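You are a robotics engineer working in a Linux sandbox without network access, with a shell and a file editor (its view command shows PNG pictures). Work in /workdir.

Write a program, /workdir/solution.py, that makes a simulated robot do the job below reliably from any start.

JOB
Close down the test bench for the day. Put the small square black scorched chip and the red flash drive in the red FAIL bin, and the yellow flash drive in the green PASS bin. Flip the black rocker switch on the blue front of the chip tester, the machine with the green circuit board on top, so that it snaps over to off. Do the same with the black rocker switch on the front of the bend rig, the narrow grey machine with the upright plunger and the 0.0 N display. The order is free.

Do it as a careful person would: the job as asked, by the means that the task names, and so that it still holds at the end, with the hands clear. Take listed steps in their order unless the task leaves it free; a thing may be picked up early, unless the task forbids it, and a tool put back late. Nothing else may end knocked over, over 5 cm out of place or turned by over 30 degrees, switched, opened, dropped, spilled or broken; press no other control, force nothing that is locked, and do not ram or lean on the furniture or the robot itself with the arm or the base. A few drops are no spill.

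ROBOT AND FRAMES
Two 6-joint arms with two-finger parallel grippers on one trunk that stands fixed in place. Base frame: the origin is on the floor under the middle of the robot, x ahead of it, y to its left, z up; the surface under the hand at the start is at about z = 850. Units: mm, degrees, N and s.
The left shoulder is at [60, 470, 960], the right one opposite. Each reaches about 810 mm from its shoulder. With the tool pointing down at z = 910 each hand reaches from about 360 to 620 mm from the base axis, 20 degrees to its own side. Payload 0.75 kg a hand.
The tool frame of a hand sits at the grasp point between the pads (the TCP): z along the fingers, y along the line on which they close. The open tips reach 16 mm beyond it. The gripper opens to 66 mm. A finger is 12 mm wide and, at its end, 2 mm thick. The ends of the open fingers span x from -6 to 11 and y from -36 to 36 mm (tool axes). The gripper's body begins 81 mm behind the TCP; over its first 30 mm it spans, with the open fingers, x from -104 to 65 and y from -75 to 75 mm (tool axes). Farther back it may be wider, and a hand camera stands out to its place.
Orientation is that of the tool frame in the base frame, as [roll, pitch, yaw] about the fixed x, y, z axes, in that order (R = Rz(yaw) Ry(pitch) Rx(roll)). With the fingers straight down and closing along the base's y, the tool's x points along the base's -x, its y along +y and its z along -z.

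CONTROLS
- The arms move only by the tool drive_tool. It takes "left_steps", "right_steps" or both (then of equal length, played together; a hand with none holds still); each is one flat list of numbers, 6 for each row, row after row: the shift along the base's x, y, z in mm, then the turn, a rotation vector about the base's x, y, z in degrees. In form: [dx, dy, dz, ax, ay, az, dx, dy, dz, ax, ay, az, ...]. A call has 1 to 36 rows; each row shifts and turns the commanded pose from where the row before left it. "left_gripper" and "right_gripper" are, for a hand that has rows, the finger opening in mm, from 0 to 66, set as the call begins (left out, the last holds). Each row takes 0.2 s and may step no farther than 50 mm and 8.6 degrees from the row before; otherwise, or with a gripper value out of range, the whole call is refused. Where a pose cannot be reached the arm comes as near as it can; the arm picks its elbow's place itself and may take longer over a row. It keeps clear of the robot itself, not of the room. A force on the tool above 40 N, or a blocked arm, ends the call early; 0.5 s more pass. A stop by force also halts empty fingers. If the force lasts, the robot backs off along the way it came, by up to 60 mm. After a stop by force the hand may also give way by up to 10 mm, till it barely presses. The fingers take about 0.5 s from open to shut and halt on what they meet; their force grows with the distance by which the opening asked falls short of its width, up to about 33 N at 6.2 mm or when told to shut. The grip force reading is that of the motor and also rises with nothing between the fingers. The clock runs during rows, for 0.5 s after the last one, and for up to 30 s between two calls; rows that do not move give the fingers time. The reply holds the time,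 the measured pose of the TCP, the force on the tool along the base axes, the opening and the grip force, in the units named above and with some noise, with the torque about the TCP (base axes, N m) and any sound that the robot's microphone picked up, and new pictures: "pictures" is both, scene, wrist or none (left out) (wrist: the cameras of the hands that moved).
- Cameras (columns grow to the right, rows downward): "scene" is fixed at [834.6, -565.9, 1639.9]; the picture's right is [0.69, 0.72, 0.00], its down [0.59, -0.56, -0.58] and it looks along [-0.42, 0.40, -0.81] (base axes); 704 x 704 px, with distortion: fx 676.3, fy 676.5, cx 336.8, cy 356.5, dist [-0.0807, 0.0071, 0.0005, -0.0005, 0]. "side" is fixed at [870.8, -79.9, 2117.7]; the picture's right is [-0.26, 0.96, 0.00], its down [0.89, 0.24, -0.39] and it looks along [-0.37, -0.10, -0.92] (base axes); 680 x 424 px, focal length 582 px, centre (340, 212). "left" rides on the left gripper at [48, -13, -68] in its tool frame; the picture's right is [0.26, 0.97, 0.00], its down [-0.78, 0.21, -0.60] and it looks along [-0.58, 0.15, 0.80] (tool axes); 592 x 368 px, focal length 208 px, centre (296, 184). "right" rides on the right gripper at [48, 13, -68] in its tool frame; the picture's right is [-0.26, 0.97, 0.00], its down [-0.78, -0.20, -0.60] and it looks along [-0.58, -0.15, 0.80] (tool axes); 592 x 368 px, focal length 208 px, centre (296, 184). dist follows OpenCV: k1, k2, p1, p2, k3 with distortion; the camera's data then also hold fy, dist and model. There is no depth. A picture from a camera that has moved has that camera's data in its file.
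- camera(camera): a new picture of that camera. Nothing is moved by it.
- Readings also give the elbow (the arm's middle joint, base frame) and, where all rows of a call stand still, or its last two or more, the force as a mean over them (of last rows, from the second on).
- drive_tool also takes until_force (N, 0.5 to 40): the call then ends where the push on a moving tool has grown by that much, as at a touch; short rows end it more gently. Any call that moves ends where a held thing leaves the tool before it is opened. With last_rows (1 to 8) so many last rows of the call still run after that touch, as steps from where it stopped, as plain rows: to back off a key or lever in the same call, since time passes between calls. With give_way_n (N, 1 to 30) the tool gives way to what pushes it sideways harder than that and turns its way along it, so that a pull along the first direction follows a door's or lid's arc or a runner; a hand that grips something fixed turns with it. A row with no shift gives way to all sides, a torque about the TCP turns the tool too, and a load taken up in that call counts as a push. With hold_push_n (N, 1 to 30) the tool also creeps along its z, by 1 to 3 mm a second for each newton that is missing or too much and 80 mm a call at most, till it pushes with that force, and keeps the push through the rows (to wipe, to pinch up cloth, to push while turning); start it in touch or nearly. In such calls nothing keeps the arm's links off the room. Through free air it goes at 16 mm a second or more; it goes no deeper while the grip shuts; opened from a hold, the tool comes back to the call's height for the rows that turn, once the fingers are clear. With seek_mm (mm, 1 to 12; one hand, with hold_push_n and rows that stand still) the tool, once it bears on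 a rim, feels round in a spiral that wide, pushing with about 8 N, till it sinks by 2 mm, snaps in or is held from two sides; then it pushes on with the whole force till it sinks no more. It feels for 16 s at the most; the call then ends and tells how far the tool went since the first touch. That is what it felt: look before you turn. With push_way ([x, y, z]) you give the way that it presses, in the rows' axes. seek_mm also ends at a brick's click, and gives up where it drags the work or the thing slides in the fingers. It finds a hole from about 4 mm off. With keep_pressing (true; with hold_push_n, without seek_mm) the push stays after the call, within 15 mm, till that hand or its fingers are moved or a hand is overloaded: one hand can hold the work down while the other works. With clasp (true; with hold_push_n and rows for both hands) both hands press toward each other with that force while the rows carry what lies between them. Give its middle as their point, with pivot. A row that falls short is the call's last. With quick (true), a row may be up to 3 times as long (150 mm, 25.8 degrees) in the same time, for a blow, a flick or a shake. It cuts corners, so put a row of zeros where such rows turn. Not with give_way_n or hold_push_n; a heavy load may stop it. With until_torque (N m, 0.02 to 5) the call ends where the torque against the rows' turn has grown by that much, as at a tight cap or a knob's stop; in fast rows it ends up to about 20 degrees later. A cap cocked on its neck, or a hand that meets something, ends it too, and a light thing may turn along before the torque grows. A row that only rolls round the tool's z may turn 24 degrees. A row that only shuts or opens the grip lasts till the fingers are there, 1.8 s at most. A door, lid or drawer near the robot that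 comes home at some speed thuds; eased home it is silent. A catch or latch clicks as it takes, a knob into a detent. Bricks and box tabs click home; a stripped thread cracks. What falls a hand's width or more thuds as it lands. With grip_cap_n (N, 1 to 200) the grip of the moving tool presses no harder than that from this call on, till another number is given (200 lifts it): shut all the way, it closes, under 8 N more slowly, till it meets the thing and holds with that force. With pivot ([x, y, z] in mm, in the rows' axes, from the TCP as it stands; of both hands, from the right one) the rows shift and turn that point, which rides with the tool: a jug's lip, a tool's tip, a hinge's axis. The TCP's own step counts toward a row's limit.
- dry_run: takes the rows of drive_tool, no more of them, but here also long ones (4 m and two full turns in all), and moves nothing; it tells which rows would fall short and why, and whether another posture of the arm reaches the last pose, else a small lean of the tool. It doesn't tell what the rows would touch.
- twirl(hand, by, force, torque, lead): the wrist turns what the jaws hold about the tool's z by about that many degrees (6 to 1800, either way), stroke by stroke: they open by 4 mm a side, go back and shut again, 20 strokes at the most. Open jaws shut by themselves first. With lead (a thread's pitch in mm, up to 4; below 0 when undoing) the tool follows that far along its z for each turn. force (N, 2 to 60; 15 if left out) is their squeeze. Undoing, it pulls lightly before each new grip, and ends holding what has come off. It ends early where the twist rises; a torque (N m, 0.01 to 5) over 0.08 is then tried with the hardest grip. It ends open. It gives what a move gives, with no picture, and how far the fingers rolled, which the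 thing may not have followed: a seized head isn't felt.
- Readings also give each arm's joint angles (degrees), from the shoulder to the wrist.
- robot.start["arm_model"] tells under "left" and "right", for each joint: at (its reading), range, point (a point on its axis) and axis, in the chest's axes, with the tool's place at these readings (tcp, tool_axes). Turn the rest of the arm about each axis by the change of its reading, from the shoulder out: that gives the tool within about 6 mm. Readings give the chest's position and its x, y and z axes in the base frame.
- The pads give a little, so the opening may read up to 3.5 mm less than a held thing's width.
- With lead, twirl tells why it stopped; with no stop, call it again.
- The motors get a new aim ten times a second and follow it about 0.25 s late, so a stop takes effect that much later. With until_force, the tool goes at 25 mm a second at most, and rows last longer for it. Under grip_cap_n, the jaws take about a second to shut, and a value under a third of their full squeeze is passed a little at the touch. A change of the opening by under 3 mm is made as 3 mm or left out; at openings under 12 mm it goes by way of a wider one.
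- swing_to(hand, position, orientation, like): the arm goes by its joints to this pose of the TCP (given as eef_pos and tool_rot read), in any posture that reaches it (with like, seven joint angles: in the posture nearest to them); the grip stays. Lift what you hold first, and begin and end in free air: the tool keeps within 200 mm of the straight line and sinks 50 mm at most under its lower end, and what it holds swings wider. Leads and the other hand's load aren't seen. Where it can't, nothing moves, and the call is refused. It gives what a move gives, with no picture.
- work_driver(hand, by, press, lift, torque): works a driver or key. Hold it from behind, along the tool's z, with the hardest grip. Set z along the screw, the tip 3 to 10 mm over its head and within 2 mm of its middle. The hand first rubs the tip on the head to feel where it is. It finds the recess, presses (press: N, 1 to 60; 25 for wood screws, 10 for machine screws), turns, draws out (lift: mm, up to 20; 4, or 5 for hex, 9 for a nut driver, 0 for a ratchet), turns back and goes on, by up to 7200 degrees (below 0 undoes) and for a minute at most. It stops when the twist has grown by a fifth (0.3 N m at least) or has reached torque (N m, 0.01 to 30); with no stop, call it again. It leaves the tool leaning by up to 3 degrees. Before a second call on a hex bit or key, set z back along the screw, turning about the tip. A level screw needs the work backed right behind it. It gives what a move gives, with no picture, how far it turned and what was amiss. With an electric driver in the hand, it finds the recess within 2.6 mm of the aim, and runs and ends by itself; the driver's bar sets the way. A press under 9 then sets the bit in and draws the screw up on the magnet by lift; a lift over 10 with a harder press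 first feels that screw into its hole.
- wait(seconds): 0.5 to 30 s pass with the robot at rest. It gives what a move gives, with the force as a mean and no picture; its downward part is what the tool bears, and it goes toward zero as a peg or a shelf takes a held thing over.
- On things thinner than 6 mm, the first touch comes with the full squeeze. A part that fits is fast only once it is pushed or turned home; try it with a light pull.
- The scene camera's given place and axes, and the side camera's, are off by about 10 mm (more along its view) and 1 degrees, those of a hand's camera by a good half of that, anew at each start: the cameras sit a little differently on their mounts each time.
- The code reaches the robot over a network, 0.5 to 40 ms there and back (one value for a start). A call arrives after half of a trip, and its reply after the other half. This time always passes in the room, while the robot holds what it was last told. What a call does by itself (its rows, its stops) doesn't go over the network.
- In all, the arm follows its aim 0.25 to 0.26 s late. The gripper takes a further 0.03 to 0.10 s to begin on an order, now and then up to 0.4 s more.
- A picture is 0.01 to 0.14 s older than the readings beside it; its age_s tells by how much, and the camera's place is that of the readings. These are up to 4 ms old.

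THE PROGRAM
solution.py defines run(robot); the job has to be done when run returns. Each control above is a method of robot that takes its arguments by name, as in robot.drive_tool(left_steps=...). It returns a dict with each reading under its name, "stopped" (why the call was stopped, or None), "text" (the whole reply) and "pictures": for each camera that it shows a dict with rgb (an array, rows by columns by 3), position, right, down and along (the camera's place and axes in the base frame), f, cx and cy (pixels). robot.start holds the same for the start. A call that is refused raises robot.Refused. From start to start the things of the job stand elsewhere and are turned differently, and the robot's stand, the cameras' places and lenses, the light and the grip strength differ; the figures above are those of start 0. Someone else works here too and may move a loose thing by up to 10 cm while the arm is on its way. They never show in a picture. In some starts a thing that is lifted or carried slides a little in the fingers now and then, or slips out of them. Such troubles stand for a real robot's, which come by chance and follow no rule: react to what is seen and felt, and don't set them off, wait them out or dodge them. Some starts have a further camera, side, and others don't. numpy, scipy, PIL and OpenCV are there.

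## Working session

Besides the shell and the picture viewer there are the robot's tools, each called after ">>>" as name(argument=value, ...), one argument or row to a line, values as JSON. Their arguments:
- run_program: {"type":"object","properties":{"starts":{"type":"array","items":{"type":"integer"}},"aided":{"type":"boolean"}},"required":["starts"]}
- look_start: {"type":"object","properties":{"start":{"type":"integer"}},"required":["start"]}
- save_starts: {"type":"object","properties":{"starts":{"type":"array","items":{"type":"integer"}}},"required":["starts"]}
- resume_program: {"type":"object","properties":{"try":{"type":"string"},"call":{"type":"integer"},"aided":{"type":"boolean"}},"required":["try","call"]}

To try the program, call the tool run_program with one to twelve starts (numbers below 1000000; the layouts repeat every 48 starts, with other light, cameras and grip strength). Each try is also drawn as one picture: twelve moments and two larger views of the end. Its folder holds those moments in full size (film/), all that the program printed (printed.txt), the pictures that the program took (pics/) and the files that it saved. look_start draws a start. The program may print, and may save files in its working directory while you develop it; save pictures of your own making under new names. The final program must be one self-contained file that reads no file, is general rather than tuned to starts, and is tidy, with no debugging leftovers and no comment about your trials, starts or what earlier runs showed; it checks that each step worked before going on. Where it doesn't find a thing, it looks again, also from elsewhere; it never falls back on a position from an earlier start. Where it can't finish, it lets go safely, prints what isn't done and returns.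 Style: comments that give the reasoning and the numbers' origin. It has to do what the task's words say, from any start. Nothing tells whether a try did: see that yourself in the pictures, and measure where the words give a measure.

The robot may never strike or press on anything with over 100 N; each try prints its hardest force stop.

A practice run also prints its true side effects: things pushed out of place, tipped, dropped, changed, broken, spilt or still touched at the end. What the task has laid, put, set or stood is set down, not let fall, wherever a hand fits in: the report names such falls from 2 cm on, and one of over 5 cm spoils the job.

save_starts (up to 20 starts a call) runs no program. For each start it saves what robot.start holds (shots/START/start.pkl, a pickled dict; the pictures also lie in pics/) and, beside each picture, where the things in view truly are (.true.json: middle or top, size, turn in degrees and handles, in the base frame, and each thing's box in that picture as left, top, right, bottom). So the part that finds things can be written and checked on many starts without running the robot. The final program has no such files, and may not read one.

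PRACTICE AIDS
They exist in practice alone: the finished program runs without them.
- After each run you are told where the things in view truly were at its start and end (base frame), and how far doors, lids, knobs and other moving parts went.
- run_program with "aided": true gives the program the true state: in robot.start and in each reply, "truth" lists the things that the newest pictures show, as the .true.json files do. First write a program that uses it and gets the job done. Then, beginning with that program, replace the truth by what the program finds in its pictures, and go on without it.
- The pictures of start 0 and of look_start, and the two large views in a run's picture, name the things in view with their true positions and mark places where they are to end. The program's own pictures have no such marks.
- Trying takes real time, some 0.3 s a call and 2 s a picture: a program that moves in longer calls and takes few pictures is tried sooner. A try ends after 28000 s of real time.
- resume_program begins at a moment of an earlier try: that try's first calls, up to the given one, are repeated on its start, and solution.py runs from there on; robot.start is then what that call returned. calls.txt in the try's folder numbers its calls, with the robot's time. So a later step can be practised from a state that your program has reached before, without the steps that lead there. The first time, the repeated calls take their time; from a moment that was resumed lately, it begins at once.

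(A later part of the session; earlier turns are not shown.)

```bash
cd /workdir && sed -n 1,420p parts/p6_job.py
```

```text
# ---------------------------------------------------------------- the job

KINDS = (FAIL_BIN, PASS_BIN, CHIP, RED_DRIVE, YELLOW_DRIVE)
SORTING = ((CHIP, FAIL_BIN), (RED_DRIVE, FAIL_BIN), (YELLOW_DRIVE, PASS_BIN))
MOVED = 130.0  # a thing may be moved by 10 cm, and two cameras may disagree by 3 cm
NO_WAY, RELAY, NEW_ARM = 1e3, 60.0, 20.0  # costs, on the scale of the plans
# Camera height, yaw, lean and way of the lean for the calibration: each wrist joint swings wide.
SURVEY = ((300, 0, 10, 0), (245, 50, 5, 60), (240, -50, 10, -60), (190, 20, 30, 0),
          (260, -25, 25, -50), (280, -60, 0, 0), (300, 30, 20, 70), (200, 65, 10, 0))
# Views of one thing, the second from more nearly overhead; past a load, the camera looks aside.
LOOKS = ((300,), (220, 35, -15, 0))
LOADED_LOOKS = ((300, 0, 0, 0, 17, 28), (300, 0, 0, 0, 17, -28))
ALL_OVER = np.array([(360, 50), (600, 100), (620, 380), (560, 680), (380, 650), (400, 330)])


class Job:
    """What is known about the bench, and the steps that act on it."""

    def __init__(self, robot):
        self.robot = robot
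        self.arms = [Arm(robot, side) for side in SHOULDER]
        self.known = {}  # each kind of loose thing, where it was last seen or put
        self.trace = {}  # where each was last known for certain, even if it is missing since
        self.doubted = {kind: [] for kind in KINDS}  # places that a closer look ruled out
        self.wide = []  # the fixed cameras' pictures, till a hand moves again
        self.focus = np.array([550.0, 0.0])  # the middle of the work, once the chip is found
        self.relays = []  # which arm has put which thing down for the other one
        self.done = set()

    # ------------------------------------------------------------ getting about

    def room(self, arm, without=None):
        return Room([thing for kind, thing in self.known.items() if kind is not without],
                    list(arm.panels.values()))

    def other(self, arm):
        return self.arms[arm is self.arms[0]]

    def nearest(self, place):
        """The arm to look at a place with; one that is at work already is worth 15 cm."""
        return min(self.arms, key=lambda arm: np.linalg.norm(place[:2] - SHOULDER[arm.side][:2])
                   - 150 * arm.calibrated)

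    def check_load(self, arm):
        """A load has left the fingers if they have closed further than its width allows."""
        if arm.load and arm.reply["stopped"]:
            arm.drive([STILL] * 3)
        if arm.load and arm.reading.opening < arm.load.kind.size[1] / 2:
            kind, arm.load = arm.load.kind, None
            self.remember(Found(kind, arm.pose[0][:2], 0.0, 0.0))
            raise Setback(f"the {kind.name} left the fingers")

    def go(self, arm, path, **options):
        stopped = arm.follow(path, **options)
        self.check_load(arm)
        if stopped:
            raise Setback(f"the {arm.side} arm was stopped")

    def rise(self, arm):
        """Bring the fingertips and their load up to where they clear the bins."""
        for _ in range(3):
            p, R = arm.pose
            lowest = p[2] + np.min(np.vstack([TIP, arm.load.outline if arm.load else TIP]) @ R[2])
            if lowest > TRAVEL_LEVEL - 12:
                break
            arm.follow([raised(arm.side, (p, R), TRAVEL_LEVEL - lowest)], pace=15)
            self.check_load(arm)

    def travel(self, arm, goal, grip=None):
        """Through free air, with the other arm out of the way."""
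        self.park(self.other(arm))
        self.move(arm, goal, grip)

    def move(self, arm, goal, grip=None):
        self.wide = []
        self.rise(arm)
        if min(self.room(arm).clearance(pose, OPEN) for pose in arm.sweep(goal)) < ENOUGH_ROOM:
            # The hand is 20 cm long across: turn it well away from the machines.
            self.go(arm, [raised(arm.side, (arm.pose[0] - [70, 0, 0], arm.pose[1]), 40)])
            self.go(arm, arm.sweep(raised(arm.side, (goal[0] - [70, 0, 0], goal[1]), 40)))
        self.go(arm, arm.sweep(goal), grip=grip)

    def park(self, arm):
        """Ahead of its shoulder and 20 cm up, a hand is clear of the work and of the view."""
        rest = SHOULDER[arm.side] + [290, 0, 100], tool_turn(0)
        if arm.miss(rest) > 35:
            self.move(arm, rest)

    # ------------------------------------------------------------ looking

    def calibrate(self, arm):
        """Survey the bench toward the work, which also shows the machines behind it."""
        if arm.calibrated:
            return
        shoulder = SHOULDER[arm.side][:2]
        way = np.clip(bearing(self.focus - shoulder), -35, 35)  # further round lies no bench
        readings = []
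        for reach, way in ((520, way), (430, way / 3)):
            centre = shoulder + reach * rot_z(way)[:2, 0]
            for look in SURVEY:
                pose = viewpoint(arm.side, self.room(arm), np.r_[centre, BENCH], *look)
                if pose is not None:
                    self.travel(arm, pose, OPEN)
                    arm.look()
                    readings.append(arm.reading)
            mount = fit_mount(readings, arm.mount)
            error, spots = fit_joint_errors(readings, mount or arm.mount, centre)
            dbg('cal', arm.side, len(readings), mount and mount[0], error, spots)
            if mount and spots > 80:
                break
        # A fit that rests on a handful of spots is worse than none.
        arm.mount, arm.joint_error, arm.calibrated = mount or arm.mount, error * (spots > 30), True
        views = [arm.view(reading) for reading in readings]
        arm.mat = mat_colour(views)
        self.note_panels(arm, views)

    def note_panels(self, arm, views):
        for machine in (TESTER, RIG):
            if machine not in arm.panels:
                panel = find_panel(views, machine)
                dbg('panel', machine.name, panel.place, round(panel.yaw, 1), round(panel.score, 2))
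                if panel.score > 0.67:  # the fronts score about 0.8, their neighbours below 0.6
                    arm.panels[machine] = panel

    def spot(self, view, kind, near=None, radius=0.0):
        """The best fit for a thing, also where it lies in a bin or upside down after a fall."""
        fits = [find_thing(view, kind, near, radius, avoid=self.doubted[kind])]
        for zones in kind.overturned if fits[0].score < SURE else ():
            fit = find_thing(view, kind, near, radius, zones=zones, avoid=self.doubted[kind])
            fits.append(replace(fit, score=0.8 * fit.score))  # a plainer pattern says less
        for box in [self.known[b] for b in BINS if b in self.known and kind not in BINS]:
            if near is None or beyond_outline(box, near) < radius:
                zones = LABEL_ON_RED if (kind, box.kind) == (RED_DRIVE, FAIL_BIN) else None
                place, reach = (near, radius) if 0 < radius < 80 else (box.place, 80)
                fit = find_thing(view, kind, place, reach, BIN_FLOOR, zones)
                if shows_floor(view, box, fit.place):
                    fit.within = box.kind if box.view is view else None
                    fits = [f for f in fits if beyond_outline(box, f.place) > 0] + [fit]
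        return max(fits, key=lambda fit: fit.score)

    def remember(self, thing):
        self.known[thing.kind], self.trace[thing.kind] = thing, thing.place

    def take_stock(self, view, wanted=None):
        """Renew the place of all that a view shows well, the bins first. A small thing counts
        as moved only if it is the one that the view was taken for."""
        for kind in [kind for kind in KINDS if kind in self.known]:
            radius = MOVED if kind is wanted or kind in BINS else 40
            fit = self.spot(view, kind, self.known[kind].place, radius)
            if fit.score >= SURE or kind is wanted: dbg('   see', kind.name, fit.place, round(fit.yaw), round(fit.score, 2), fit.within and fit.within.name)
            if fit.score >= (SURE if kind in self.trace else CERTAIN):
                self.remember(fit)

    def inspect(self, arm, kind):
        """Measure a thing, and what is round it, from above with the arm that is going to act."""
        self.calibrate(arm)
        last = self.known[kind]
        for look in LOADED_LOOKS if arm.load else LOOKS:
            pose = viewpoint(arm.side, self.room(arm), np.r_[last.place, BENCH], *look)
            if pose is not None:
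                self.travel(arm, pose, None if arm.load else OPEN)
                self.take_stock(arm.look(), kind)
                if self.known[kind] is not last:
                    return self.known[kind]
        del self.known[kind]
        if last.view:
            self.doubted[kind].append(last.place)
        raise Setback(f"the {kind.name} is not where it was thought to be")

    def wide_views(self):
        if not self.wide:
            for arm in self.arms:
                self.park(arm)
            names = [name for name in ("scene", "side") if name in self.robot.start["pictures"]]
            self.wide = [View(self.robot.camera(camera=name)["pictures"][name]) for name in names]
        return self.wide

    def hand_views(self, near):
        """Pictures from the hands: all round a place, or without one, of all that they reach."""
        for arm in self.arms if near is None else [self.nearest(near)]:
            places = (ALL_OVER * [1, np.sign(SHOULDER[arm.side][1])] if near is None
                      else near + [[0, 80], [80, 0], [0, -80], [-80, 0]])
            for place in places:
                pose = viewpoint(arm.side, self.room(arm), np.r_[place, BENCH])
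                if pose is not None:
                    self.travel(arm, pose, None if arm.load else OPEN)
                    yield arm.look()

    def locate(self, kind):
        """Where a thing is; a missing one is searched near its trace, then all over the bench."""
        if kind in self.known:
            return self.known[kind]
        near, fits = self.trace.get(kind), []
        for view in self.wide_views():
            self.take_stock(view)
            fits.append(self.spot(view, kind, near, MOVED))
        if max(fit.score for fit in fits) < PLAUSIBLE or len(self.doubted[kind]) > 1:
            for view in self.hand_views(near):
                fits.append(self.spot(view, kind, near, MOVED))
                if fits[-1].score >= CERTAIN:
                    break
        best = max(fits, key=lambda fit: fit.score)
        dbg('locate', kind.name, [(f.place, round(f.score, 2)) for f in fits])
        if best.score < PLAUSIBLE:
            self.doubted[kind] = []  # give the places that were ruled out a second chance
            self.trace.pop(kind, None)
            raise Setback(f"the {kind.name} is not to be seen")
        self.known[kind] = best
        if best.score >= CERTAIN:
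            self.remember(best)
        return best

    # ------------------------------------------------------------ sorting

    def grasp_plan(self, arm, thing):
        return plan_grasp(arm.side, self.room(arm, thing.kind), thing)

    def bin_plan(self, arm, load, box):
        return plan_release(arm.side, self.room(arm, load.kind), spots_in(box, load.kind), load)

    def relay_cost(self, arm, kind, box):
        """What it takes to pass a thing on by way of the bench, for the other arm to bin it."""
        other, upright = self.other(arm), (np.array([0, 0, BENCH + TIP[2]]), tool_turn(0, 10))
        plan = self.bin_plan(other, Load.of(Found(kind, np.zeros(2), 0, 1), upright), box)
        again = self.relays.count((arm, kind))  # or it could go back and forth for ever
        return (plan.cost + RELAY * (1 + 3 * again) + NEW_ARM * (not other.calibrated)
                if plan else NO_WAY)

    def choose_arm(self, thing, box):
        """The arm that is to pick a thing up, and whether it then has to pass it on."""
        choices = []
        for arm in self.arms:
            grasp = self.grasp_plan(arm, thing)
            if grasp:
                plan = self.bin_plan(arm, Load.of(thing, grasp.pose), box)
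                ways = (plan.cost if plan else NO_WAY), self.relay_cost(arm, thing.kind, box)
                dbg('choice', arm.side, grasp.cost, ways)
                choices.append((grasp.cost + min(ways) + NEW_ARM * (not arm.calibrated), arm,
                                ways[1] < ways[0]))
        # A rough place may only seem out of reach: let the nearest arm measure it.
        return min(choices, key=lambda c: c[0])[1:] if choices else (self.nearest(thing.place), False)

    def pick(self, arm, thing):
        """Go down in stages, looking at each, since the thing may be moved at any time."""
        kind, plan = thing.kind, self.grasp_plan(arm, thing)
        if plan is None:
            raise Setback(f"the {arm.side} hand has no room to take the {kind.name}")
        dbg('grasp', plan.cost, plan.pose[0], plan.opening, inverse(arm.side, plan.pose))
        self.travel(arm, plan.above, plan.opening)
        arm.settle(plan.above, 4)
        shift = np.zeros(3)
        for share in (1, 0.45, 0.18, 0):
            p, R = between(plan.pose, plan.above, share)
            if share == 0:
                height = arm.land((p + shift, R), touch=True)
                dbg('landed', height)
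                if height > 10:
                    raise Setback(f"something is in the way beside the {kind.name}")
                arm.ground = height
            elif share < 1:
                self.go(arm, [(p + shift, R)], pace=12)
            view = arm.look()
            fit = self.spot(view, kind, thing.place + shift[:2], 25)
            dbg('  close', share, fit.place - thing.place, round(fit.yaw - thing.yaw), round(fit.score, 2), arm.pose[0] - p - shift)
            # Along a low line of sight, a few mm of error in height look like a large shift.
            off, sight = np.r_[fit.place - thing.place, 0], np.r_[fit.place, fit.floor] - view.camera[0]
            off -= sight * (off @ sight) / (sight @ sight)
            shift[:2] = off[:2]
            if fit.score < PLAUSIBLE or np.linalg.norm(off) > 11:
                raise Setback(f"the {kind.name} has moved")
        arm.drive([STILL] * 5, grip=0)
        # The pads give by up to 3.5 mm; any other width is not the thing, or not squarely.
        dbg('width', arm.reading.opening)
        if not -5 < arm.reading.opening - kind.size[1] < 4:
            arm.drive([STILL] * 4, grip=plan.opening)
            raise Setback(f"the fingers missed the {kind.name}")
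        arm.load = Load.of(fit, arm.pose)
        del self.known[kind]
        self.rise(arm)

    def set_down(self, arm, plan, floor, is_clear):
        """Lower the load, with a look at each stage, and let go of it."""
        dbg('release', plan.cost, plan.pose[0], inverse(arm.side, plan.pose))
        self.travel(arm, plan.above)
        arm.settle(plan.above, 4)
        for share in (1, 0.55):
            if share < 1:
                self.go(arm, [between(plan.pose, plan.above, share)], pace=12)
            if not is_clear(arm.look()):
                raise Setback(f"the place for the {arm.load.kind.name} has changed")
        self.go(arm, [between(plan.pose, plan.above, 0.2)], pace=12)
        height = arm.land((plan.pose[0] + arm.ground * UP, plan.pose[1]), touch=False)
        dbg('landed', height)
        self.check_load(arm)
        if height > 15:
            raise Setback(f"the {arm.load.kind.name} does not get down")
        self.remember(arm.load.lying(arm.pose, floor))
        arm.load = None
        arm.drive([STILL] * 4, grip=plan.opening)
        self.go(arm, [between(plan.pose, plan.above, 0.5), plan.above], pace=15)

    def put_on_bench(self, arm, taker):
        """Set the load on bare mat, where the arm `taker` can easily pick it up again."""
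        views, room = self.wide_views(), self.room(arm)
        patch = level_grid((-55, -55), (56, 56), 5.0, 0.0)
        spots, choices = [], []
        for spot in level_grid((270, -600), (560, 601), 20.0, BENCH).reshape(-1, 3):
            far = max(np.linalg.norm(spot - SHOULDER[a.side]) for a in (arm, taker))
            gap = min([beyond_outline(thing, spot) for thing in room.things], default=100)
            bare = max(mat_share(view, spot + patch, unseen=0) for view in views)
            spots.append((max(far - 540, 380 - far, 0) / 2 + max(90 - gap, 0) + 300 * (1 - bare),
                          *spot))
        for spot in sorted(spots)[:36:3]:
            if choices and min(cost for cost, _, _ in choices) < spot[0] + 30:
                break
            plan = plan_release(arm.side, room, [spot], arm.load)
            grasp = plan and self.grasp_plan(taker, arm.load.lying(plan.pose, BENCH))
            if grasp:
                choices.append((plan.cost + grasp.cost, plan, spot[1:] + 0.6 * patch))
        if not choices:
            raise Setback(f"there is no free place for the {arm.load.kind.name}")
        _, plan, around = min(choices, key=lambda choice: choice[0])
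        self.set_down(arm, plan, BENCH, lambda view: mat_share(view, around) > 0.8)

    def advance(self, kind, bin_kind):
        """Bring a thing one step nearer to its bin; true once it has been seen lying in it."""
        box = self.locate(bin_kind)
        arm = next((arm for arm in self.arms if arm.load), None)
        if arm is None:
            thing = self.locate(kind)
            if thing.within is not bin_kind and beyond_outline(box, thing.place) < 0:
                thing = self.inspect(self.nearest(box.place), kind)
            if thing.within is bin_kind:
                return True
            arm, passing_on = self.choose_arm(thing, self.known[bin_kind])
            if not passing_on:
                self.inspect(arm, bin_kind)
            self.pick(arm, self.inspect(arm, kind))
        elif self.bin_plan(arm, arm.load, box):
            self.inspect(arm, bin_kind)
        box = self.known[bin_kind]
        plan, relay = self.bin_plan(arm, arm.load, box), self.relay_cost(arm, kind, box)
        if plan and plan.cost <= relay:
            if box.view.hand != arm.side:
                return False
            self.set_down(arm, plan, BIN_FLOOR, lambda view: bin_is_there(view, box))
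        else:
            # If neither arm can bin it as it is held, a new grip from a better angle may do.
            self.put_on_bench(arm, self.other(arm) if relay < NO_WAY else arm)
            self.relays.append((arm, kind))
        return False

    def sort(self, kind, bin_kind):
        self.done.discard(kind)
        for _ in range(10):
            try:
                if self.advance(kind, bin_kind):
                    self.done.add(kind)
                    return
            except Setback as setback:
                print(f"Setback: {setback}.")
        self.empty_hands()

    def check_bins(self):
        """Someone else works here too: see that all is still where it was put, and have another
        go at what is not. A chip that the red drive has come to lie on can't be seen again."""
        covered = ({CHIP, RED_DRIVE} <= self.done
                   and beyond_outline(self.known[RED_DRIVE], self.known[CHIP].place) < 25)
        steps = [step for step in SORTING if not (covered and step[0] is CHIP)]
        for kind in self.done.intersection(kind for kind, _ in steps):
            self.known[kind].within = None
        for step in steps:
            self.sort(*step)

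    def empty_hands(self):
        for arm in self.arms * 3:
            try:
                if arm.load:
                    self.put_on_bench(arm, arm)
            except Setback as setback:
                print(f"Setback: {setback}.")

    # ------------------------------------------------------------ switching off

    def find_front(self, arm, machine):
        """A machine's front as one arm measures it; if its survey missed it, it looks again."""
        self.calibrate(arm)
        outward, views = np.sign(SHOULDER[arm.side][1]), []
        for y in (0, 200, 400, 600):
            pose = viewpoint(arm.side, self.room(arm), np.array([700, y * outward, BENCH]),
                             height=220, lean=25, aim=30)
            if machine not in arm.panels and pose is not None:
                self.travel(arm, pose, OPEN)
                views.append(arm.look())
                self.note_panels(arm, views[-2:])
        return arm.panels.get(machine)

    def press_plan(self, machine):
        """The arm that gets at a machine's rocker best, and how."""
        things = list(self.known.values())
        arm = next((arm for arm in self.arms if machine in arm.panels), self.nearest(self.focus))
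        panel = self.find_front(arm, machine) or self.find_front(self.other(arm), machine)
        if panel:
            arm = min(self.arms, key=lambda arm: plan_press(arm.side, things, panel).cost
                      + NEW_ARM * (not arm.calibrated))
            panel = self.find_front(arm, machine)
        if not panel:
            raise Setback(f"the front of the {machine.name} has not been seen well")
        return arm, plan_press(arm.side, things, panel)

    def display(self, arm, machine):
        """How much lettering a machine's display shows, seen between the open fingers."""
        u0, u1, z0, z1 = machine.display
        middle = on_panel(arm.panels[machine], np.array((u0 + u1) / 2), np.array((z0 + z1) / 2))
        pose = viewpoint(arm.side, self.room(arm), middle, height=160, lean=25, aim=33)
        if pose is None:
            return None
        self.travel(arm, pose, OPEN)
```

```bash
cd /workdir && sed -n 420,530p parts/p6_job.py; cat dev/x3.py dev/x5.py; cat dev/ld.py dev/sub.py dev/dg.sh dev/t_tr.py
```

```text
        self.travel(arm, pose, OPEN)
        return lettering(arm.look(), arm.panels[machine])

    def aim(self, arm, plan, panel):
        """Bring the shut fingertips up to a rocker, measuring it again on the way."""
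        self.travel(arm, plan.pose(panel, *APPROACH[0]), 50)
        for stage in APPROACH[1:3]:
            self.go(arm, [plan.pose(panel, *stage)], pace=12)
            seen = refine_panel([arm.look()], panel, 1.5, -62, yaw_too=False)
            dbg('   refine', seen.place - panel.place, round(seen.score, 2), arm.pose[0] - plan.pose(panel, *stage)[0])
            if seen.score > SURE and np.linalg.norm(seen.place - panel.place) < 15:
                panel = seen
        arm.drive([STILL] * 4, grip=0)
        for stage in APPROACH[3:]:
            arm.follow([plan.pose(panel, *stage)], pace=8)
            dbg('   stage', stage, arm.pose[0] - plan.pose(panel, *stage)[0], arm.reading.joints)
        return panel

    def push(self, arm, plan, panel, touch, lead):
        """Push toward the upper half of a rocker, and tell where the nose got to.

        The first push creeps. At this reach friction alone reads 20 to 35 N, so the stop at
        40 N may end it too soon; a later one then goes `lead` N past that touch in a single row.
        """
        way, target = plan.way(panel), plan.nose(panel, 0, 0)
        # The joints give by the square of their lever: about 2 N a mm with the wrist 16 cm over
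        # the fingertips, 14 N a mm with the arm stretched out flat.
        give = (arm.pose[1][2, 2] * (HAND + TIP[2])) ** 2 / 60e3
        arm.clicked, arm.hardest, trailing = False, 0.0, 0.0
        for _ in range(25):
            nose = arm.pose[0] + arm.pose[1] @ NOSE
            left = (target - nose) @ way
            steer = np.clip(target - nose - left * way, -1.5, 1.5) * (left > 10)
            dbg('   push', round(left, 1), target - nose - left * way, round(trailing, 1), arm.reply[arm.side + '_wrist_force'])
            step = 2 if touch is None else np.clip((touch - nose) @ way + 2 + lead * give, 2, 45)
            here, (p, R) = (plan.pose(panel, left - trailing - s, 0) for s in (0, step))
            stopped = arm.drive(rows_between(here, (p + steer, R), 48) + [STILL])
            ahead = (arm.pose[0] + arm.pose[1] @ NOSE - nose) @ way
            trailing = max(trailing + step - ahead, 0)
            if arm.clicked or stopped or touch is not None or trailing > 3 + 25 * give or left < -6:
                break
        dbg('   end', round(left - ahead, 1), 'step', round(step, 1), 'give', round(give, 2), arm.reply[arm.side + '_wrist_force'])
        return nose + max(ahead, 0) * way

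    def press(self, arm, plan, machine, touch, lead):
        panel = arm.panels[machine]
        dbg('press', plan, np.hypot(*(panel.place - SHOULDER[arm.side])[:2]), lead)
        reached = self.push(arm, plan, self.aim(arm, plan, panel), touch, lead)
        # Drawing back lets the arm sag by 2 cm, so it goes up at the same time.
        p, R = arm.pose
        arm.follow([(p - 20 * plan.way(panel) + 25 * UP, R), plan.pose(panel, 90, 70)], pace=12)
        return reached if touch is None or (reached - touch) @ plan.way(panel) > 0 else touch

    def switch_off(self, machine):
        """Press, and go by the display going dark; by the click if the display can't be read."""
        lit, touch, lead = None, None, 0
        for _ in range(8):
            try:
                arm, plan = self.press_plan(machine)
                lit = lit or self.display(arm, machine)
                touch = self.press(arm, plan, machine, touch, lead)
                now = self.display(arm, machine)
                dbg('display', lit, now, arm.clicked)
                if now < lit / 2 if now is not None and lit and lit > 0.035 else arm.clicked:
                    self.done.add(machine)
                    return
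                # A switch takes 25 N at most. If more has not done it, feel for it afresh.
                touch, lead = (touch, lead + 8) if arm.hardest < 72 and lead < 32 else (None, 0)
            except Setback as setback:
                print(f"Setback: {setback}.")

    # ------------------------------------------------------------ the whole of it

    def work(self):
        for kind in KINDS:
            try:
                self.locate(kind)
            except Setback as setback:
                print(f"Setback: {setback}.")
        if CHIP in self.known:
            self.focus = self.known[CHIP].place - [0, 40]  # the boards lie to its right
        for kind, bin_kind in SORTING:
            self.sort(kind, bin_kind)
        for machine in (TESTER, RIG):
            self.switch_off(machine)
        self.check_bins()
        for arm in self.arms:
            self.park(arm)

    def report(self):
        open_steps = [f"the {kind.name} is not seen in the {box.name}" for kind, box in SORTING
                      if kind not in self.done]
        open_steps += [f"the {machine.name} is not seen to be off" for machine in (TESTER, RIG)
                       if machine not in self.done]
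        print("Not done: " + "; ".join(open_steps) + "." if open_steps else "The bench is closed down.")


def run(robot):
    job = Job(robot)
    try:
        job.work()
    except (Setback, robot.Refused) as trouble:
        print(f"Stopped early: {trouble}.")
        job.empty_hands()
    job.report()


# ---- dev helpers
import pickle, builtins, traceback, time
np.set_printoptions(precision=1,suppress=True,linewidth=200)
LOG=[]
def dbg(*a):
    with open('dbg.txt','a') as f: builtins.print(len(LOG)-1,*a,file=f)
def print(*a):
    builtins.print(*a); dbg('>>>',*a)
class Spy:
    def __init__(s,r): s.r=r; s.start=r.start; s.Refused=r.Refused; LOG.append(('start',{},r.start))
    def __getattr__(s,n):
        def f(**k):
            o=getattr(s.r,n)(**k); LOG.append((n,k,o))
            if o.get('stopped') or o.get('heard'): dbg('!!!',o.get('stopped'),o.get('heard'))
            return o
        return f
_run=run; JOBS=[]
_init=Job.__init__
def _i(self,r): _init(self,r); JOBS.append(self)
Job.__init__=_i
def run(robot):
    try: _run(Spy(robot))
    finally:
        dbg('clock',LOG[-1][2].get('clock'),'cpu',time.process_time())
        for n,k,o in LOG:
            for p in (o.get('pictures') or {}).values(): p['rgb']=cv2.imencode('.jpg',np.asarray(p['rgb']),[1,98,cv2.IMWRITE_JPEG_SAMPLING_FACTOR,cv2.IMWRITE_JPEG_SAMPLING_FACTOR_444])[1]
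        pickle.dump((LOG,{a.side:(a.joint_error,a.mount) for a in JOBS[0].arms}),open('log.pkl','wb'))
def run(robot):
    o=robot.camera(camera='left')
    cv2.imwrite('held.png',np.asarray(o['pictures']['left']['rgb'])[...,::-1])
    builtins.print(robot.start['left_grip_width'],robot.start['left_finger_force'],list(robot.start.get('pictures') or []))
import glob,pickle,json,time
exec(''.join(open(f).read() for f in sorted(glob.glob('/workdir/parts/p*.py'))))
from mont import mont
np.set_printoptions(precision=2,suppress=True,linewidth=200)
def nominal_mount(r):
    c=given_camera(r.picture); return r.pose[1].T@(c[0]-r.pose[0]),r.pose[1].T@c[1]
def dbg(*a): pass
def load(run):
    d=sorted(glob.glob(f'/workdir/runs/{run}*'))[-1] if '_' not in run or not run[-1].isdigit() else f'/workdir/runs/{run}'
    L,C=pickle.load(open(d+'/log.pkl','rb'))
    for n,k,o in L:
        for p in (o.get('pictures') or {}).values():
            if p['rgb'].ndim<3: p['rgb']=cv2.imdecode(p['rgb'],1)
    return L,C
def pics(L,ids,out,cols=3,scale=1):
    ims=[];lab=[]
    for i in ids:
        for c,p in (L[i][2].get('pictures') or {}).items(): ims.append(np.ascontiguousarray(p['rgb'][...,::-1])); lab.append(f'{i} {c}')
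    mont(ims,cols,'/workdir/v/'+out,scale,lab)
def trace(L,C,h,a,b):
    for i in range(a,b+1):
        n,k,o=L[i]; r=Reading.of(h,o); p,R=r.true_pose(C[h][0]); s=np.reshape(k.get(h+'_steps',[0]*6),(-1,6))
        print(i,len(s),s.sum(0).round(1),p.round(1),'F',o[h+'_wrist_force'],'w',r.opening,r.joints,(o['stopped'] or '')[:40])
def sub(f,*pairs):
    f='/workdir/parts/'+f; s=open(f).read()
    for a,b in pairs:
        assert s.count(a)==1,(f,a,s.count(a))
        s=s.replace(a,b)
    open(f,'w').write(s)
def between(f,a,b,new):
    f='/workdir/parts/'+f; s=open(f).read(); i=s.index(a); j=s.index(b,i) if b else len(s)
    open(f,'w').write(s[:i]+new+s[j:])
#!/bin/sh
# dg.sh RUN FROM TO [exclude-regex]
sed -E 's/np\.float64\(([^)]*)\)/\1/g; s/([0-9]\.[0-9]{2})[0-9]+/\1/g; s/array//g; s/ +/ /g; s/flash drive/fd/; s/scorched //' /workdir/runs/$1/dbg.txt | awk -v a=$2 -v b=$3 '$1>=a && $1<=b' | grep -Ev "${4:-zzzz}" | cut -c1-170
import sys
from ld import *
L,C=load(sys.argv[1]); trace(L,C,sys.argv[2],int(sys.argv[3]),int(sys.argv[4]))
```

```bash
cd /workdir && cat parts/p5_plan.py; ls runs/012_start5; cat runs/012_start5/printed.txt | tail -20; cat runs/012_start5/dbg.txt
```

```text
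# ---------------------------------------------------------------- choosing poses

TRAVEL_LEVEL = BENCH + 80.0  # the bins' rims, the 2 cm that an arm may sag, and 1 cm to spare
ENOUGH_ROOM = 6.0  # about twice what the calibrated hand is off


def lines(*corners):
    """Points at most 1 cm apart along a chain of corners, so that no bin wall fits between."""
    corners = np.array(corners, float)
    return np.vstack([np.linspace(a, b, int(np.linalg.norm(b - a) / 10) + 2)
                      for a, b in zip(corners, corners[1:])])


def rectangle(x0, x1, y, z):
    return lines((x0, -y, z), (x1, -y, z), (x1, y, z), (x0, y, z), (x0, -y, z))


FINGER = np.vstack([lines((-27, 6, -49), (-3, 1, 16), (8, 1, 16), (29, 6, -49)),
                    lines((-24, 30, -55), (-22, 35, -42), (-17, 23, -31), (-3, 3, 16),
                          (8, 3, 16), (17, 23, -31), (22, 35, -42), (24, 30, -55))])
# Within the given outline of the body: the finger rails, the block on the outer side, and the
# hand camera on its stalk on the inner side.
BODY = np.vstack([rectangle(-35, 35, 75, -81), rectangle(-104, 65, 23, -81),
                  rectangle(-104, 65, 23, -135), rectangle(40, 56, 24, -62),
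                  rectangle(40, 65, 24, -75)])


def within_reach(side, pose):
    """Whether the joints get there with room to correct, and with the wrist clearly bent.

    A straight wrist lines up both roll joints, and the hand then strays from its path.
    """
    if not 200 < stretch(side, pose) < STRETCHED - 6:
        return False
    q = inverse(side, pose)
    return q[1] < 68 and 15 < q[4] < 120 and abs(q[5]) < 150


def raised(side, pose, height):
    """A pose lifted by `height`, mostly back along the fingers, which keeps their aim in view,
    and drawn in as far as it takes not to stretch the arm more."""
    fingers = pose[1][:, 2]
    inward = -rot_z(bearing(pose[0] - HAND * fingers - SHOULDER[side]))[:, 0]
    p = pose[0] + height * (0.3 * UP + 0.7 * fingers / min(fingers[2], -0.5))
    for _ in range(60):
        if stretch(side, (p, pose[1])) <= max(stretch(side, pose), STRETCHED - 20):
            break
        p = p + 2 * inward
    return p, pose[1]


def between(a, b, share):
    """A pose on the straight line between two with the same orientation."""
    return a[0] + share * (b[0] - a[0]), a[1]


NO_LOAD = np.zeros((0, 3))


def half_size(kind):
    """Half the length and width of a thing; a drive's plug may be at either end."""
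    return np.array(kind.size[:2]) / 2 + [12 * (kind in (RED_DRIVE, YELLOW_DRIVE)), 0]


@dataclass
class Room:
    """What a hand has to keep off: loose things, the machines' fronts and the bench."""
    things: list
    panels: list

    def clearance(self, pose, opening, load=NO_LOAD):
        """Least distance from the hand, and the points `load` that it holds, to any of them."""
        cloud = np.vstack([BODY, *on_fingers(FINGER, opening), load]) @ pose[1].T + pose[0]
        gaps = [cloud[:len(BODY), 2] - BENCH - 8]  # tweezers and boards lie about, up to 8 mm high
        for thing in self.things:
            aside = np.max(np.abs(in_frame_of(thing, cloud)) - half_size(thing.kind), axis=1)
            if thing.kind in BINS:
                aside = np.abs(aside + 1.5) - 1.5  # hollow, with 3 mm walls
            above = cloud[:, 2] - thing.floor - thing.kind.size[2]
            # What lies in a bin may be touched, if the alternative is to graze the bin's wall.
            gaps.append(np.hypot(np.maximum(aside, 0), np.maximum(above, 0))
                        + 10 * (thing.floor == BIN_FLOOR))
        for panel in self.panels:
            # The tester's dial stands out by 22 mm; all that is higher is set back.
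            ahead = (panel.place - cloud) @ rot_z(panel.yaw)[:, 0]
            gaps.append(ahead - np.where(cloud[:, 2] < BENCH + 90, 22, 0))
        return min(gap.min() for gap in gaps)


@dataclass
class Plan:
    """A pose down at the work, and the one at travel level from which it is reached."""
    cost: float
    pose: tuple
    above: tuple
    opening: float

    def gap(self, room, load=NO_LOAD):
        """The tightest place on the way down; one that is too tight ends the search."""
        gap = np.inf
        for share in (0, 0.25, 0.5, 0.75):
            if gap > ENOUGH_ROOM / 2:
                pose = between(self.pose, self.above, share)
                gap = min(gap, room.clearance(pose, self.opening, load))
        return gap


def best_plan(side, room, hands, spots, load=NO_LOAD):
    """The cheapest pair of a hand (cost, orientation, opening) and a spot (cost, x, y, z) that
    fits, with the fingertips over the spot and the lowest point at its height; or None.

    A stretched arm is hard to steer, and a tight fit leaves nothing for errors: both cost extra.
    """
    spots, choices = np.array(spots), []
    for cost, R, opening in hands:
        fingers = on_fingers(FINGER, opening).reshape(-1, 3)
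        # A leaning finger stands on one corner of its end, and that is where it grips.
        tips = R @ (TIP + [4 * np.clip(-4 * R[2, 0], -1, 1), 0, 0])
        places = spots[:, 1:] - [tips[0], tips[1], np.min(np.vstack([fingers, load]) @ R[2])]
        far = np.linalg.norm(places - HAND * R[:, 2] - SHOULDER[side], axis=1)
        costs = cost + spots[:, 0] + 0.8 * np.maximum(far - 565, 0)
        choices += [(c, p, R, opening) for c, p, d in zip(costs, places, far) if d < STRETCHED - 6]
    best = None
    for cost, p, R, opening in sorted(choices, key=lambda choice: choice[0])[:4000]:
        if best and cost >= best.cost:
            break
        if room.clearance((p, R), opening, load) < ENOUGH_ROOM or not within_reach(side, (p, R)):
            continue
        low = p[2] + np.min(np.vstack([TIP, load]) @ R[2])
        plan = Plan(cost, (p, R), raised(side, (p, R), TRAVEL_LEVEL - low), opening)
        gap = plan.gap(room, load)
        plan.cost += 4 * max(18 - gap, 0) + abs(inverse(side, plan.pose)[5]) / 12
        if gap > ENOUGH_ROOM and within_reach(side, plan.above):
            best = plan if best is None or plan.cost < best.cost else best
    return best


def clutter(thing, yaw, opening):
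    """Share of the bench beside a thing, where the fingertips come down, that is not bare."""
    if thing.view is None or thing.floor != BENCH:
        return 0.0
    strip = level_grid((-9, thing.kind.size[1] / 2 + 5), (9.1, opening / 2 + 8), 2.0, 0.0)
    strips = np.array([strip, strip * [1, -1, 1]]) @ rot_z(yaw).T
    return 1 - mat_share(thing.view, strips + np.r_[thing.place, BENCH])


def plan_grasp(side, room, thing):
    """Pinch a thing across its width, with both fingertips down on what it lies on.

    The hand may lean about the line on which the fingers close. Last resorts for reach and room
    are to meet the thing askew, which the fingers straighten out, and, for the thicker drives,
    to lean a little sideways.
    """
    hands = []
    turns = range(0, 360, 90 if thing.kind is CHIP else 180)
    sideways = (0,) if thing.kind is CHIP else (0, -7, 7)
    for quarter, skew, spare in product(turns, (0, -12, 12, -24, 24), (24, 12)):
        yaw, opening = thing.yaw + quarter + skew, thing.kind.size[1] + spare + abs(skew) / 3
        cost = 2 * abs(skew) + 2 * (24 - spare) + 150 * clutter(thing, yaw, opening)
        for lean, roll in product(range(-30, 51, 5), sideways):
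            R = turn(roll * rot_z(yaw)[:, 0]) @ tool_turn(yaw, lean)
            hands.append((cost + lean ** 2 / 30 + 3 * abs(roll), R, opening))
    return best_plan(side, room, hands, [(0, *thing.place, thing.floor)])


@dataclass
class Load:
    """A thing in the hand: its outline, and the way that was up, both in the tool frame."""
    kind: Kind
    outline: np.ndarray
    up: np.ndarray

    @classmethod
    def of(cls, thing, pose):
        x, y = half_size(thing.kind)
        flat = rectangle(-x, x, y, 0) @ rot_z(bearing(pose[1][:, 1]) + 90).T
        outline = (flat + np.r_[thing.place, thing.floor] - pose[0]) @ pose[1]
        return cls(thing.kind, outline, UP @ pose[1])

    def lying(self, pose, floor):
        """Where the thing is to be expected when it is let go at this pose."""
        middle = pose[0] + pose[1] @ (self.outline.min(0) + self.outline.max(0)) / 2
        return Found(self.kind, middle[:2], bearing(pose[1][:, 1]) + 90, 0.0, floor)


def plan_release(side, room, spots, load):
    """Set a load down, about level, on one of the spots, with room to open the fingers.

    It is let go 3 mm short: rubber fingertips that bear on a light bin drag it as they open.
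    """
    toward = bearing(np.array(spots[0][1:]) - SHOULDER[side])
    hands = []
    for yaw, lean, roll in product(range(-90, 91, 15), range(0, 46, 5), (0, -15, 15)):
        R = turn(roll * rot_z(toward + yaw)[:, 0]) @ tool_turn(toward + yaw, lean)
        tilt = np.degrees(np.arccos(min(R[2] @ load.up, 1)))
        if tilt < 32:
            hands.append((lean / 3 + tilt ** 2 / 15, R, load.kind.size[1] + 8))
    return best_plan(side, room, hands, np.add(spots, [0, 0, 0, 3]), load.outline)


def spots_in(box, kind):
    """Places in a bin, the middle preferred; the chip leaves that free for the drive."""
    middle = 36 if kind is CHIP else 0
    return sorted((abs(abs(x) - middle) / (1 if abs(x) < middle else 6) + abs(y) / 3,
                   *(np.r_[box.place, BIN_FLOOR] + rot_z(box.yaw) @ [x, y, 0]))
                  for x, y in product(range(-60, 61, 12), (0, -14, 14, -28, 28)))


def viewpoint(side, room, target, height=300.0, yaw=0.0, lean=0.0, toward=0.0, aim=17.0, aside=0.0):
    """A pose whose camera is `height` over the bench and looks at `target`; or None.

    As the camera sees them, the fingertips lie 28 degrees off the tool's z; `aim` is that angle
    for the target, and `aside` puts it to one side. Yaw and the way of the lean count from the
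    arm's own direction. For far targets the hand stays back and leans out more.
    """
    way = bearing(target - SHOULDER[side])
    for more in range(0, 61, 5):
        R = rot_z(way) @ rot_y(-more) @ tool_turn(yaw, lean, toward)
        ray = R @ turn([aside, 0, 0]) @ rot_y(-aim)[:, 2]
        if ray[2] < -0.25:
            pose = target + ray * (BENCH + height - target[2]) / ray[2] - R @ [48, 0, -68], R
            if (within_reach(side, pose) and stretch(side, pose) < 570
                    and inverse(side, pose)[4] > 25 and room.clearance(pose, OPEN) > 30):
                return pose
    return None


NOSE = np.array([-3.0, 0.0, 16.0])  # the edge of the shut fingertips that leads in a push
PRESS_HEIGHT = 10.0  # above the pivot: the rocker's upper half, 15 mm high, is its off side
APPROACH = ((110, 60), (75, 35), (48, 16), (30, 5), (18, 0))  # the nose's way in: back, and up


@dataclass
class Press:
    """How the hand stands to a rocker: its greatest lean, and its turn off the arm's line."""
    side: str
    lean: float
    swing: float
    cost: float = 0.0

    def way(self, panel):
        return rot_z(bearing(panel.place - SHOULDER[self.side]) + self.swing)[:, 0]

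    def nose(self, panel, back, up):
        """At the very end of its reach, the arm aims 5 mm toward the rocker's nearer edge."""
        away, along = panel.place - SHOULDER[self.side], rot_z(panel.yaw)[:, 1]
        aside = np.interp(np.hypot(*away[:2]), (785, 800), (0, 5)) * np.sign(away @ along)
        return panel.place - aside * along - back * self.way(panel) + (PRESS_HEIGHT + up) * UP

    def pose(self, panel, back, up):
        """The hand is as level as a clearly bent wrist allows, so it lies flatter as the arm
        reaches out. Near full stretch, the shoulder's stop at 70 degrees leaves less bend."""
        nose = self.nose(panel, back, up)
        bend = np.interp(np.hypot(*(nose - SHOULDER[self.side])[:2]), (760, 785, 803), (24, 15, 7))
        for lean in np.arange(self.lean, 20, -0.5):
            R = tool_turn(bearing(self.way(panel)), lean)
            if inverse(self.side, (nose - R @ NOSE, R))[4] >= bend:
                break
        return nose - R @ NOSE, R


def plan_press(side, things, panel):
    """The way to a rocker that keeps the hand camera, which hangs underneath, off the bins."""
    plans = []
    for lean, swing in product((74, 55, 51, 48, 45), (0, -10, 10, -20, 20)):
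        plan = Press(side, lean, swing)
        poses = [plan.pose(panel, *stage) for stage in APPROACH + ((3, 0),)]
        gap = min(Room(things, []).clearance(pose, 0) for pose in poses)
        plan.cost = (abs(swing) / 2 + (74 - lean) / 10 + 4 * max(15 - gap, 0)
                     + np.interp(stretch(side, poses[-1]), (560, 602, 606, 700), (0, 20, 99, 999)))
        plans.append(plan)
    return min(plans, key=lambda plan: plan.cost)
calls.txt
film
film.png
held.png
pics
printed.txt
solution.py
26.0 23.2 []cat: runs/012_start5/dbg.txt: No such file or directory
```

```bash
cd /workdir && cat parts/p3a_see.py
```

```text
# ---------------------------------------------------------------- finding loose things

@dataclass(frozen=True)
class Kind:
    """A box-shaped thing, and the nested rectangles that it shows from above.

    A zone is (length, width, colour class, least share of that class), from the inside out;
    a minus before the class means anything else. Sizes are measured in unwarped pictures.
    """
    name: str
    size: tuple  # length, width, height
    step: float  # cell size that still resolves the zones
    zones: tuple
    overturned: tuple = ()  # other sets of zones, for how it may lie after a fall


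def drive_kind(colour):
    """A pale label on a coloured body; the size leaves out the 12 mm plug."""
    around = (61, 35, "-" + colour, 0.45)
    return Kind(colour + " flash drive", (46, 19, 9), 1.5,
                ((33, 12, "pale", 0.3), (45, 19, colour, 0.25), around),
                (((44, 17, colour, 0.5), around),))


def bin_kind(name, colour):
    return Kind(name, (160, 110, 50), 5.0,
                ((160, 110, colour, 0.45), (188, 138, "-" + colour, 0.6)))


CHIP = Kind("scorched chip", (27, 27, 3), 2.5, ((25, 25, "black", 0.4), (47, 47, "ground", 0.65)),
            tuple(((26, 26, "-" + c, 0.5), (47, 47, c, 0.7)) for c in ("mat", "red")))
RED_DRIVE, YELLOW_DRIVE = drive_kind("red"), drive_kind("yellow")
FAIL_BIN, PASS_BIN = bin_kind("FAIL bin", "red"), bin_kind("PASS bin", "leaf")
BINS = (FAIL_BIN, PASS_BIN)
LABEL_ON_RED = ((33, 12, "pale", 0.3), (47, 27, "red", 0.5))  # the red drive in the red bin
BIN_FLOOR = BENCH + 3.0
# A whole thing scores 0.7 to 0.9, and what looks most like one (the end of a black handle) up to
# 0.65. Less will do to know a thing again near its last place, or to be worth a closer look.
CERTAIN, SURE, PLAUSIBLE = 0.68, 0.6, 0.42
MAT_COLOUR = np.array([60.0, 115.0, 98.0], np.float32)  # the bench mat under white light
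WORK_AREA = (np.array([170.0, -850.0]), np.array([820.0, 850.0]))  # all that the arms can reach


@dataclass
class Found:
    kind: Kind
    place: np.ndarray  # middle of its footprint, x and y
    yaw: float  # direction of its length
    score: float  # 1 for a whole, sharp outline
    floor: float = BENCH
    view: View = None
    within: Kind = None  # the bin that the same picture shows it in


def mat_colour(views):
    """The mat fills much of every wide picture, so it serves as the white balance."""
    samples = [view.sample(view.rgb, level_grid(*WORK_AREA, 8.0, BENCH)) for view in views]
    colours = np.vstack([colours[shown] for colours, shown in samples])
    r, g, b = colours.T
    teal = colours[(g > 1.25 * r) & (b > 0.7 * g) & (b < 1.12 * g) & (g > 30)]
    return np.median(teal, axis=0) if len(teal) > 50 else MAT_COLOUR


def surroundings(image):
    """Median, over a patch far larger than the chip, of an image that runs from 0 to 1."""
    small = (np.clip(cv2.resize(image, None, fx=0.25, fy=0.25), 0, 1) * 255).astype(np.uint8)
    return cv2.resize(cv2.medianBlur(small, 41), image.shape[::-1]) / 255


def colour_classes(rgb, mat):
    """Maps from 0 to 1 of how well each pixel fits each colour class."""
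    gain = MAT_COLOUR / mat
    # Glare greys the mat, which is no colour cast: take over only part of the red ratio.
    gain[0] = np.sqrt(gain[0] * gain[1] * gain[1] / gain[2])
    r, g, b = (blur(rgb, 0.6) * gain).transpose(2, 0, 1)
    bright = np.maximum(np.maximum(r, g), b) + 8  # 8 levels keep noise down in the dark
    vivid = (bright - 8 - np.minimum(np.minimum(r, g), b)) / bright
    green = (g - r) / bright
    blueness = (b - r) / np.maximum(g - r, 4)  # 0.7 on the mat, whatever the glare
    lit = np.maximum(surroundings(bright / 400) * 400, MAT_COLOUR[1])
    classes = {
        "red": ramp((r - g) / bright, 0.12, 0.32) * ramp((g - b) / bright, 0.25, 0.12),
        "yellow": ramp((g - b) / bright, 0.15, 0.38) * ramp(r / (g + 1), 0.75, 0.95),
        "leaf": ramp(green, 0.04, 0.12) * ramp(blueness, 0.58, 0.33),
        "mat": ramp(green, 0.08, 0.2) * ramp(np.abs(blueness - 0.7), 0.35, 0.2),
        "pale": ramp(vivid, 0.38, 0.2) * ramp(bright, 90, 130),
        # In glare the chip is as bright as the mat, but it stays the duller of the two.
        "black": ramp(vivid / (surroundings(vivid) + 0.02), 0.8, 0.45)
        * ramp(bright / lit, 1.5, 1.1),
    }
    ground = np.max([classes[colour] for colour in ("mat", "red", "leaf")], axis=0)
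    return classes | {"ground": ground * (1 - classes["black"])}


def box_kernel(length, width, yaw, step, size):
    """Soft-edged mask of a turned rectangle, on a square grid of `size` cells."""
    x, y = np.meshgrid(*[(np.arange(size) - size // 2) * step] * 2, indexing="ij")
    c, s = np.cos(np.radians(yaw)), np.sin(np.radians(yaw))
    outside = np.maximum(np.abs(c * x + s * y) - length / 2, np.abs(c * y - s * x) - width / 2)
    return ramp(outside, step / 2, -step / 2)


def evidence(view, kind, colour, grid):
    """One colour class over a grid on the floor, for a thing this high; a half where unseen."""
    layers = []
    # Unwarped at the level of its foot, a bin smears away from the camera, and at the level of
    # its rim toward it; what both have in common is its exact footprint.
    for height in [kind.size[2]] + [0] * (kind in BINS):
        points = grid + height * UP
        layer, shown = view.sample(view.classes[colour.lstrip("-")], points)
        layers.append(np.where(shown & (view.grain(points) < 2.3 * kind.step), layer, 0.5))
    layer = np.min(layers, axis=0).astype(np.float32)
    return 1 - layer if colour.startswith("-") else layer


def search_box(view, kind, zones, low, high, floor, step, yaws, avoid=()):
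    """Best place and yaw of a thing. All zones must fit, so their scores multiply."""
    rim = int(np.hypot(*zones[-1][:2]) / 2 / step) + 1
    grid = level_grid(low - rim * step, high + (rim + 1) * step, step, floor)
    maps = [evidence(view, kind, zone[2], grid) for zone in zones]
    places = grid[rim:-rim, rim:-rim, :2]
    allowed = np.ones(places.shape[:2], np.float32)
    for place in avoid:
        allowed *= np.linalg.norm(places - place, axis=2) > kind.size[0]
    best = None
    for yaw in yaws:
        score, inner = allowed, 0
        for (length, width, _, least), layer in zip(zones, maps):
            box = box_kernel(length, width, yaw, step, 2 * rim + 1)
            share = cv2.matchTemplate(layer, (box - inner) / np.sum(box - inner), cv2.TM_CCORR)
            score, inner = score * ramp(share, least, 1), box
        cell = np.unravel_index(score.argmax(), score.shape)
        fit = float(score[cell]) ** (1 / len(zones))
        if best is None or fit > best.score:
            best = Found(kind, places[cell], yaw, fit, floor, view)
    return best


def find_thing(view, kind, near=None, radius=0.0, floor=BENCH, zones=None, avoid=()):
    """The best fit for a thing in one view, within `radius` of `near` or anywhere in reach."""
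    low, high = WORK_AREA if near is None else (near - radius, near + radius)
    zones, step = zones or kind.zones, kind.step
    yaws = np.arange(0, 90 if kind is CHIP else 180, 10.0)
    coarse = search_box(view, kind, zones, low, high, floor, step, yaws, avoid)
    if coarse.score == 0:
        return coarse
    return search_box(view, kind, zones, coarse.place - 1.5 * step, coarse.place + 1.5 * step,
                      floor, step / 5, coarse.yaw + np.arange(-9, 9.1, 1.0))


def in_frame_of(thing, points):
    """Level coordinates of points along and across a thing."""
    return (points[..., :2] - thing.place) @ rot_z(thing.yaw)[:2, :2]


def beyond_outline(thing, points):
    """How far points lie outside a thing's footprint; below zero inside it."""
    return np.max(np.abs(in_frame_of(thing, points)) - np.array(thing.kind.size[:2]) / 2, axis=-1)


def bin_is_there(view, box):
    """Whether the part of a bin that a close view shows is where it was measured before."""
    grid = level_grid(box.place - 130, box.place + 130, 3.0, BENCH)
    colour, beyond = evidence(view, box.kind, box.kind.zones[0][2], grid), beyond_outline(box, grid)
    seen = colour != 0.5
    inside, outside = colour[seen & (beyond < -8)], colour[seen & (beyond > 8) & (beyond < 25)]
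    return len(inside) > 60 and inside.mean() > 0.65 and np.sum(outside) < 20 + 0.15 * len(outside)


def shows_floor(view, box, place):
    """Whether a place lies in a bin, and the line of sight to it passes inside the rim."""
    sight = view.camera[0] - np.r_[place, BIN_FLOOR]
    at_rim = place + sight[:2] * min((BENCH + box.kind.size[2] - BIN_FLOOR) / sight[2], 1)
    return beyond_outline(box, place) < -5 and beyond_outline(box, at_rim) < 0


def mat_share(view, points, unseen=1.0):
    """Share of some points on the bench that is bare mat."""
    mat, shown = view.sample(view.classes["mat"], points.reshape(1, -1, 3))
    return np.mean(np.where(shown, mat, unseen))
```

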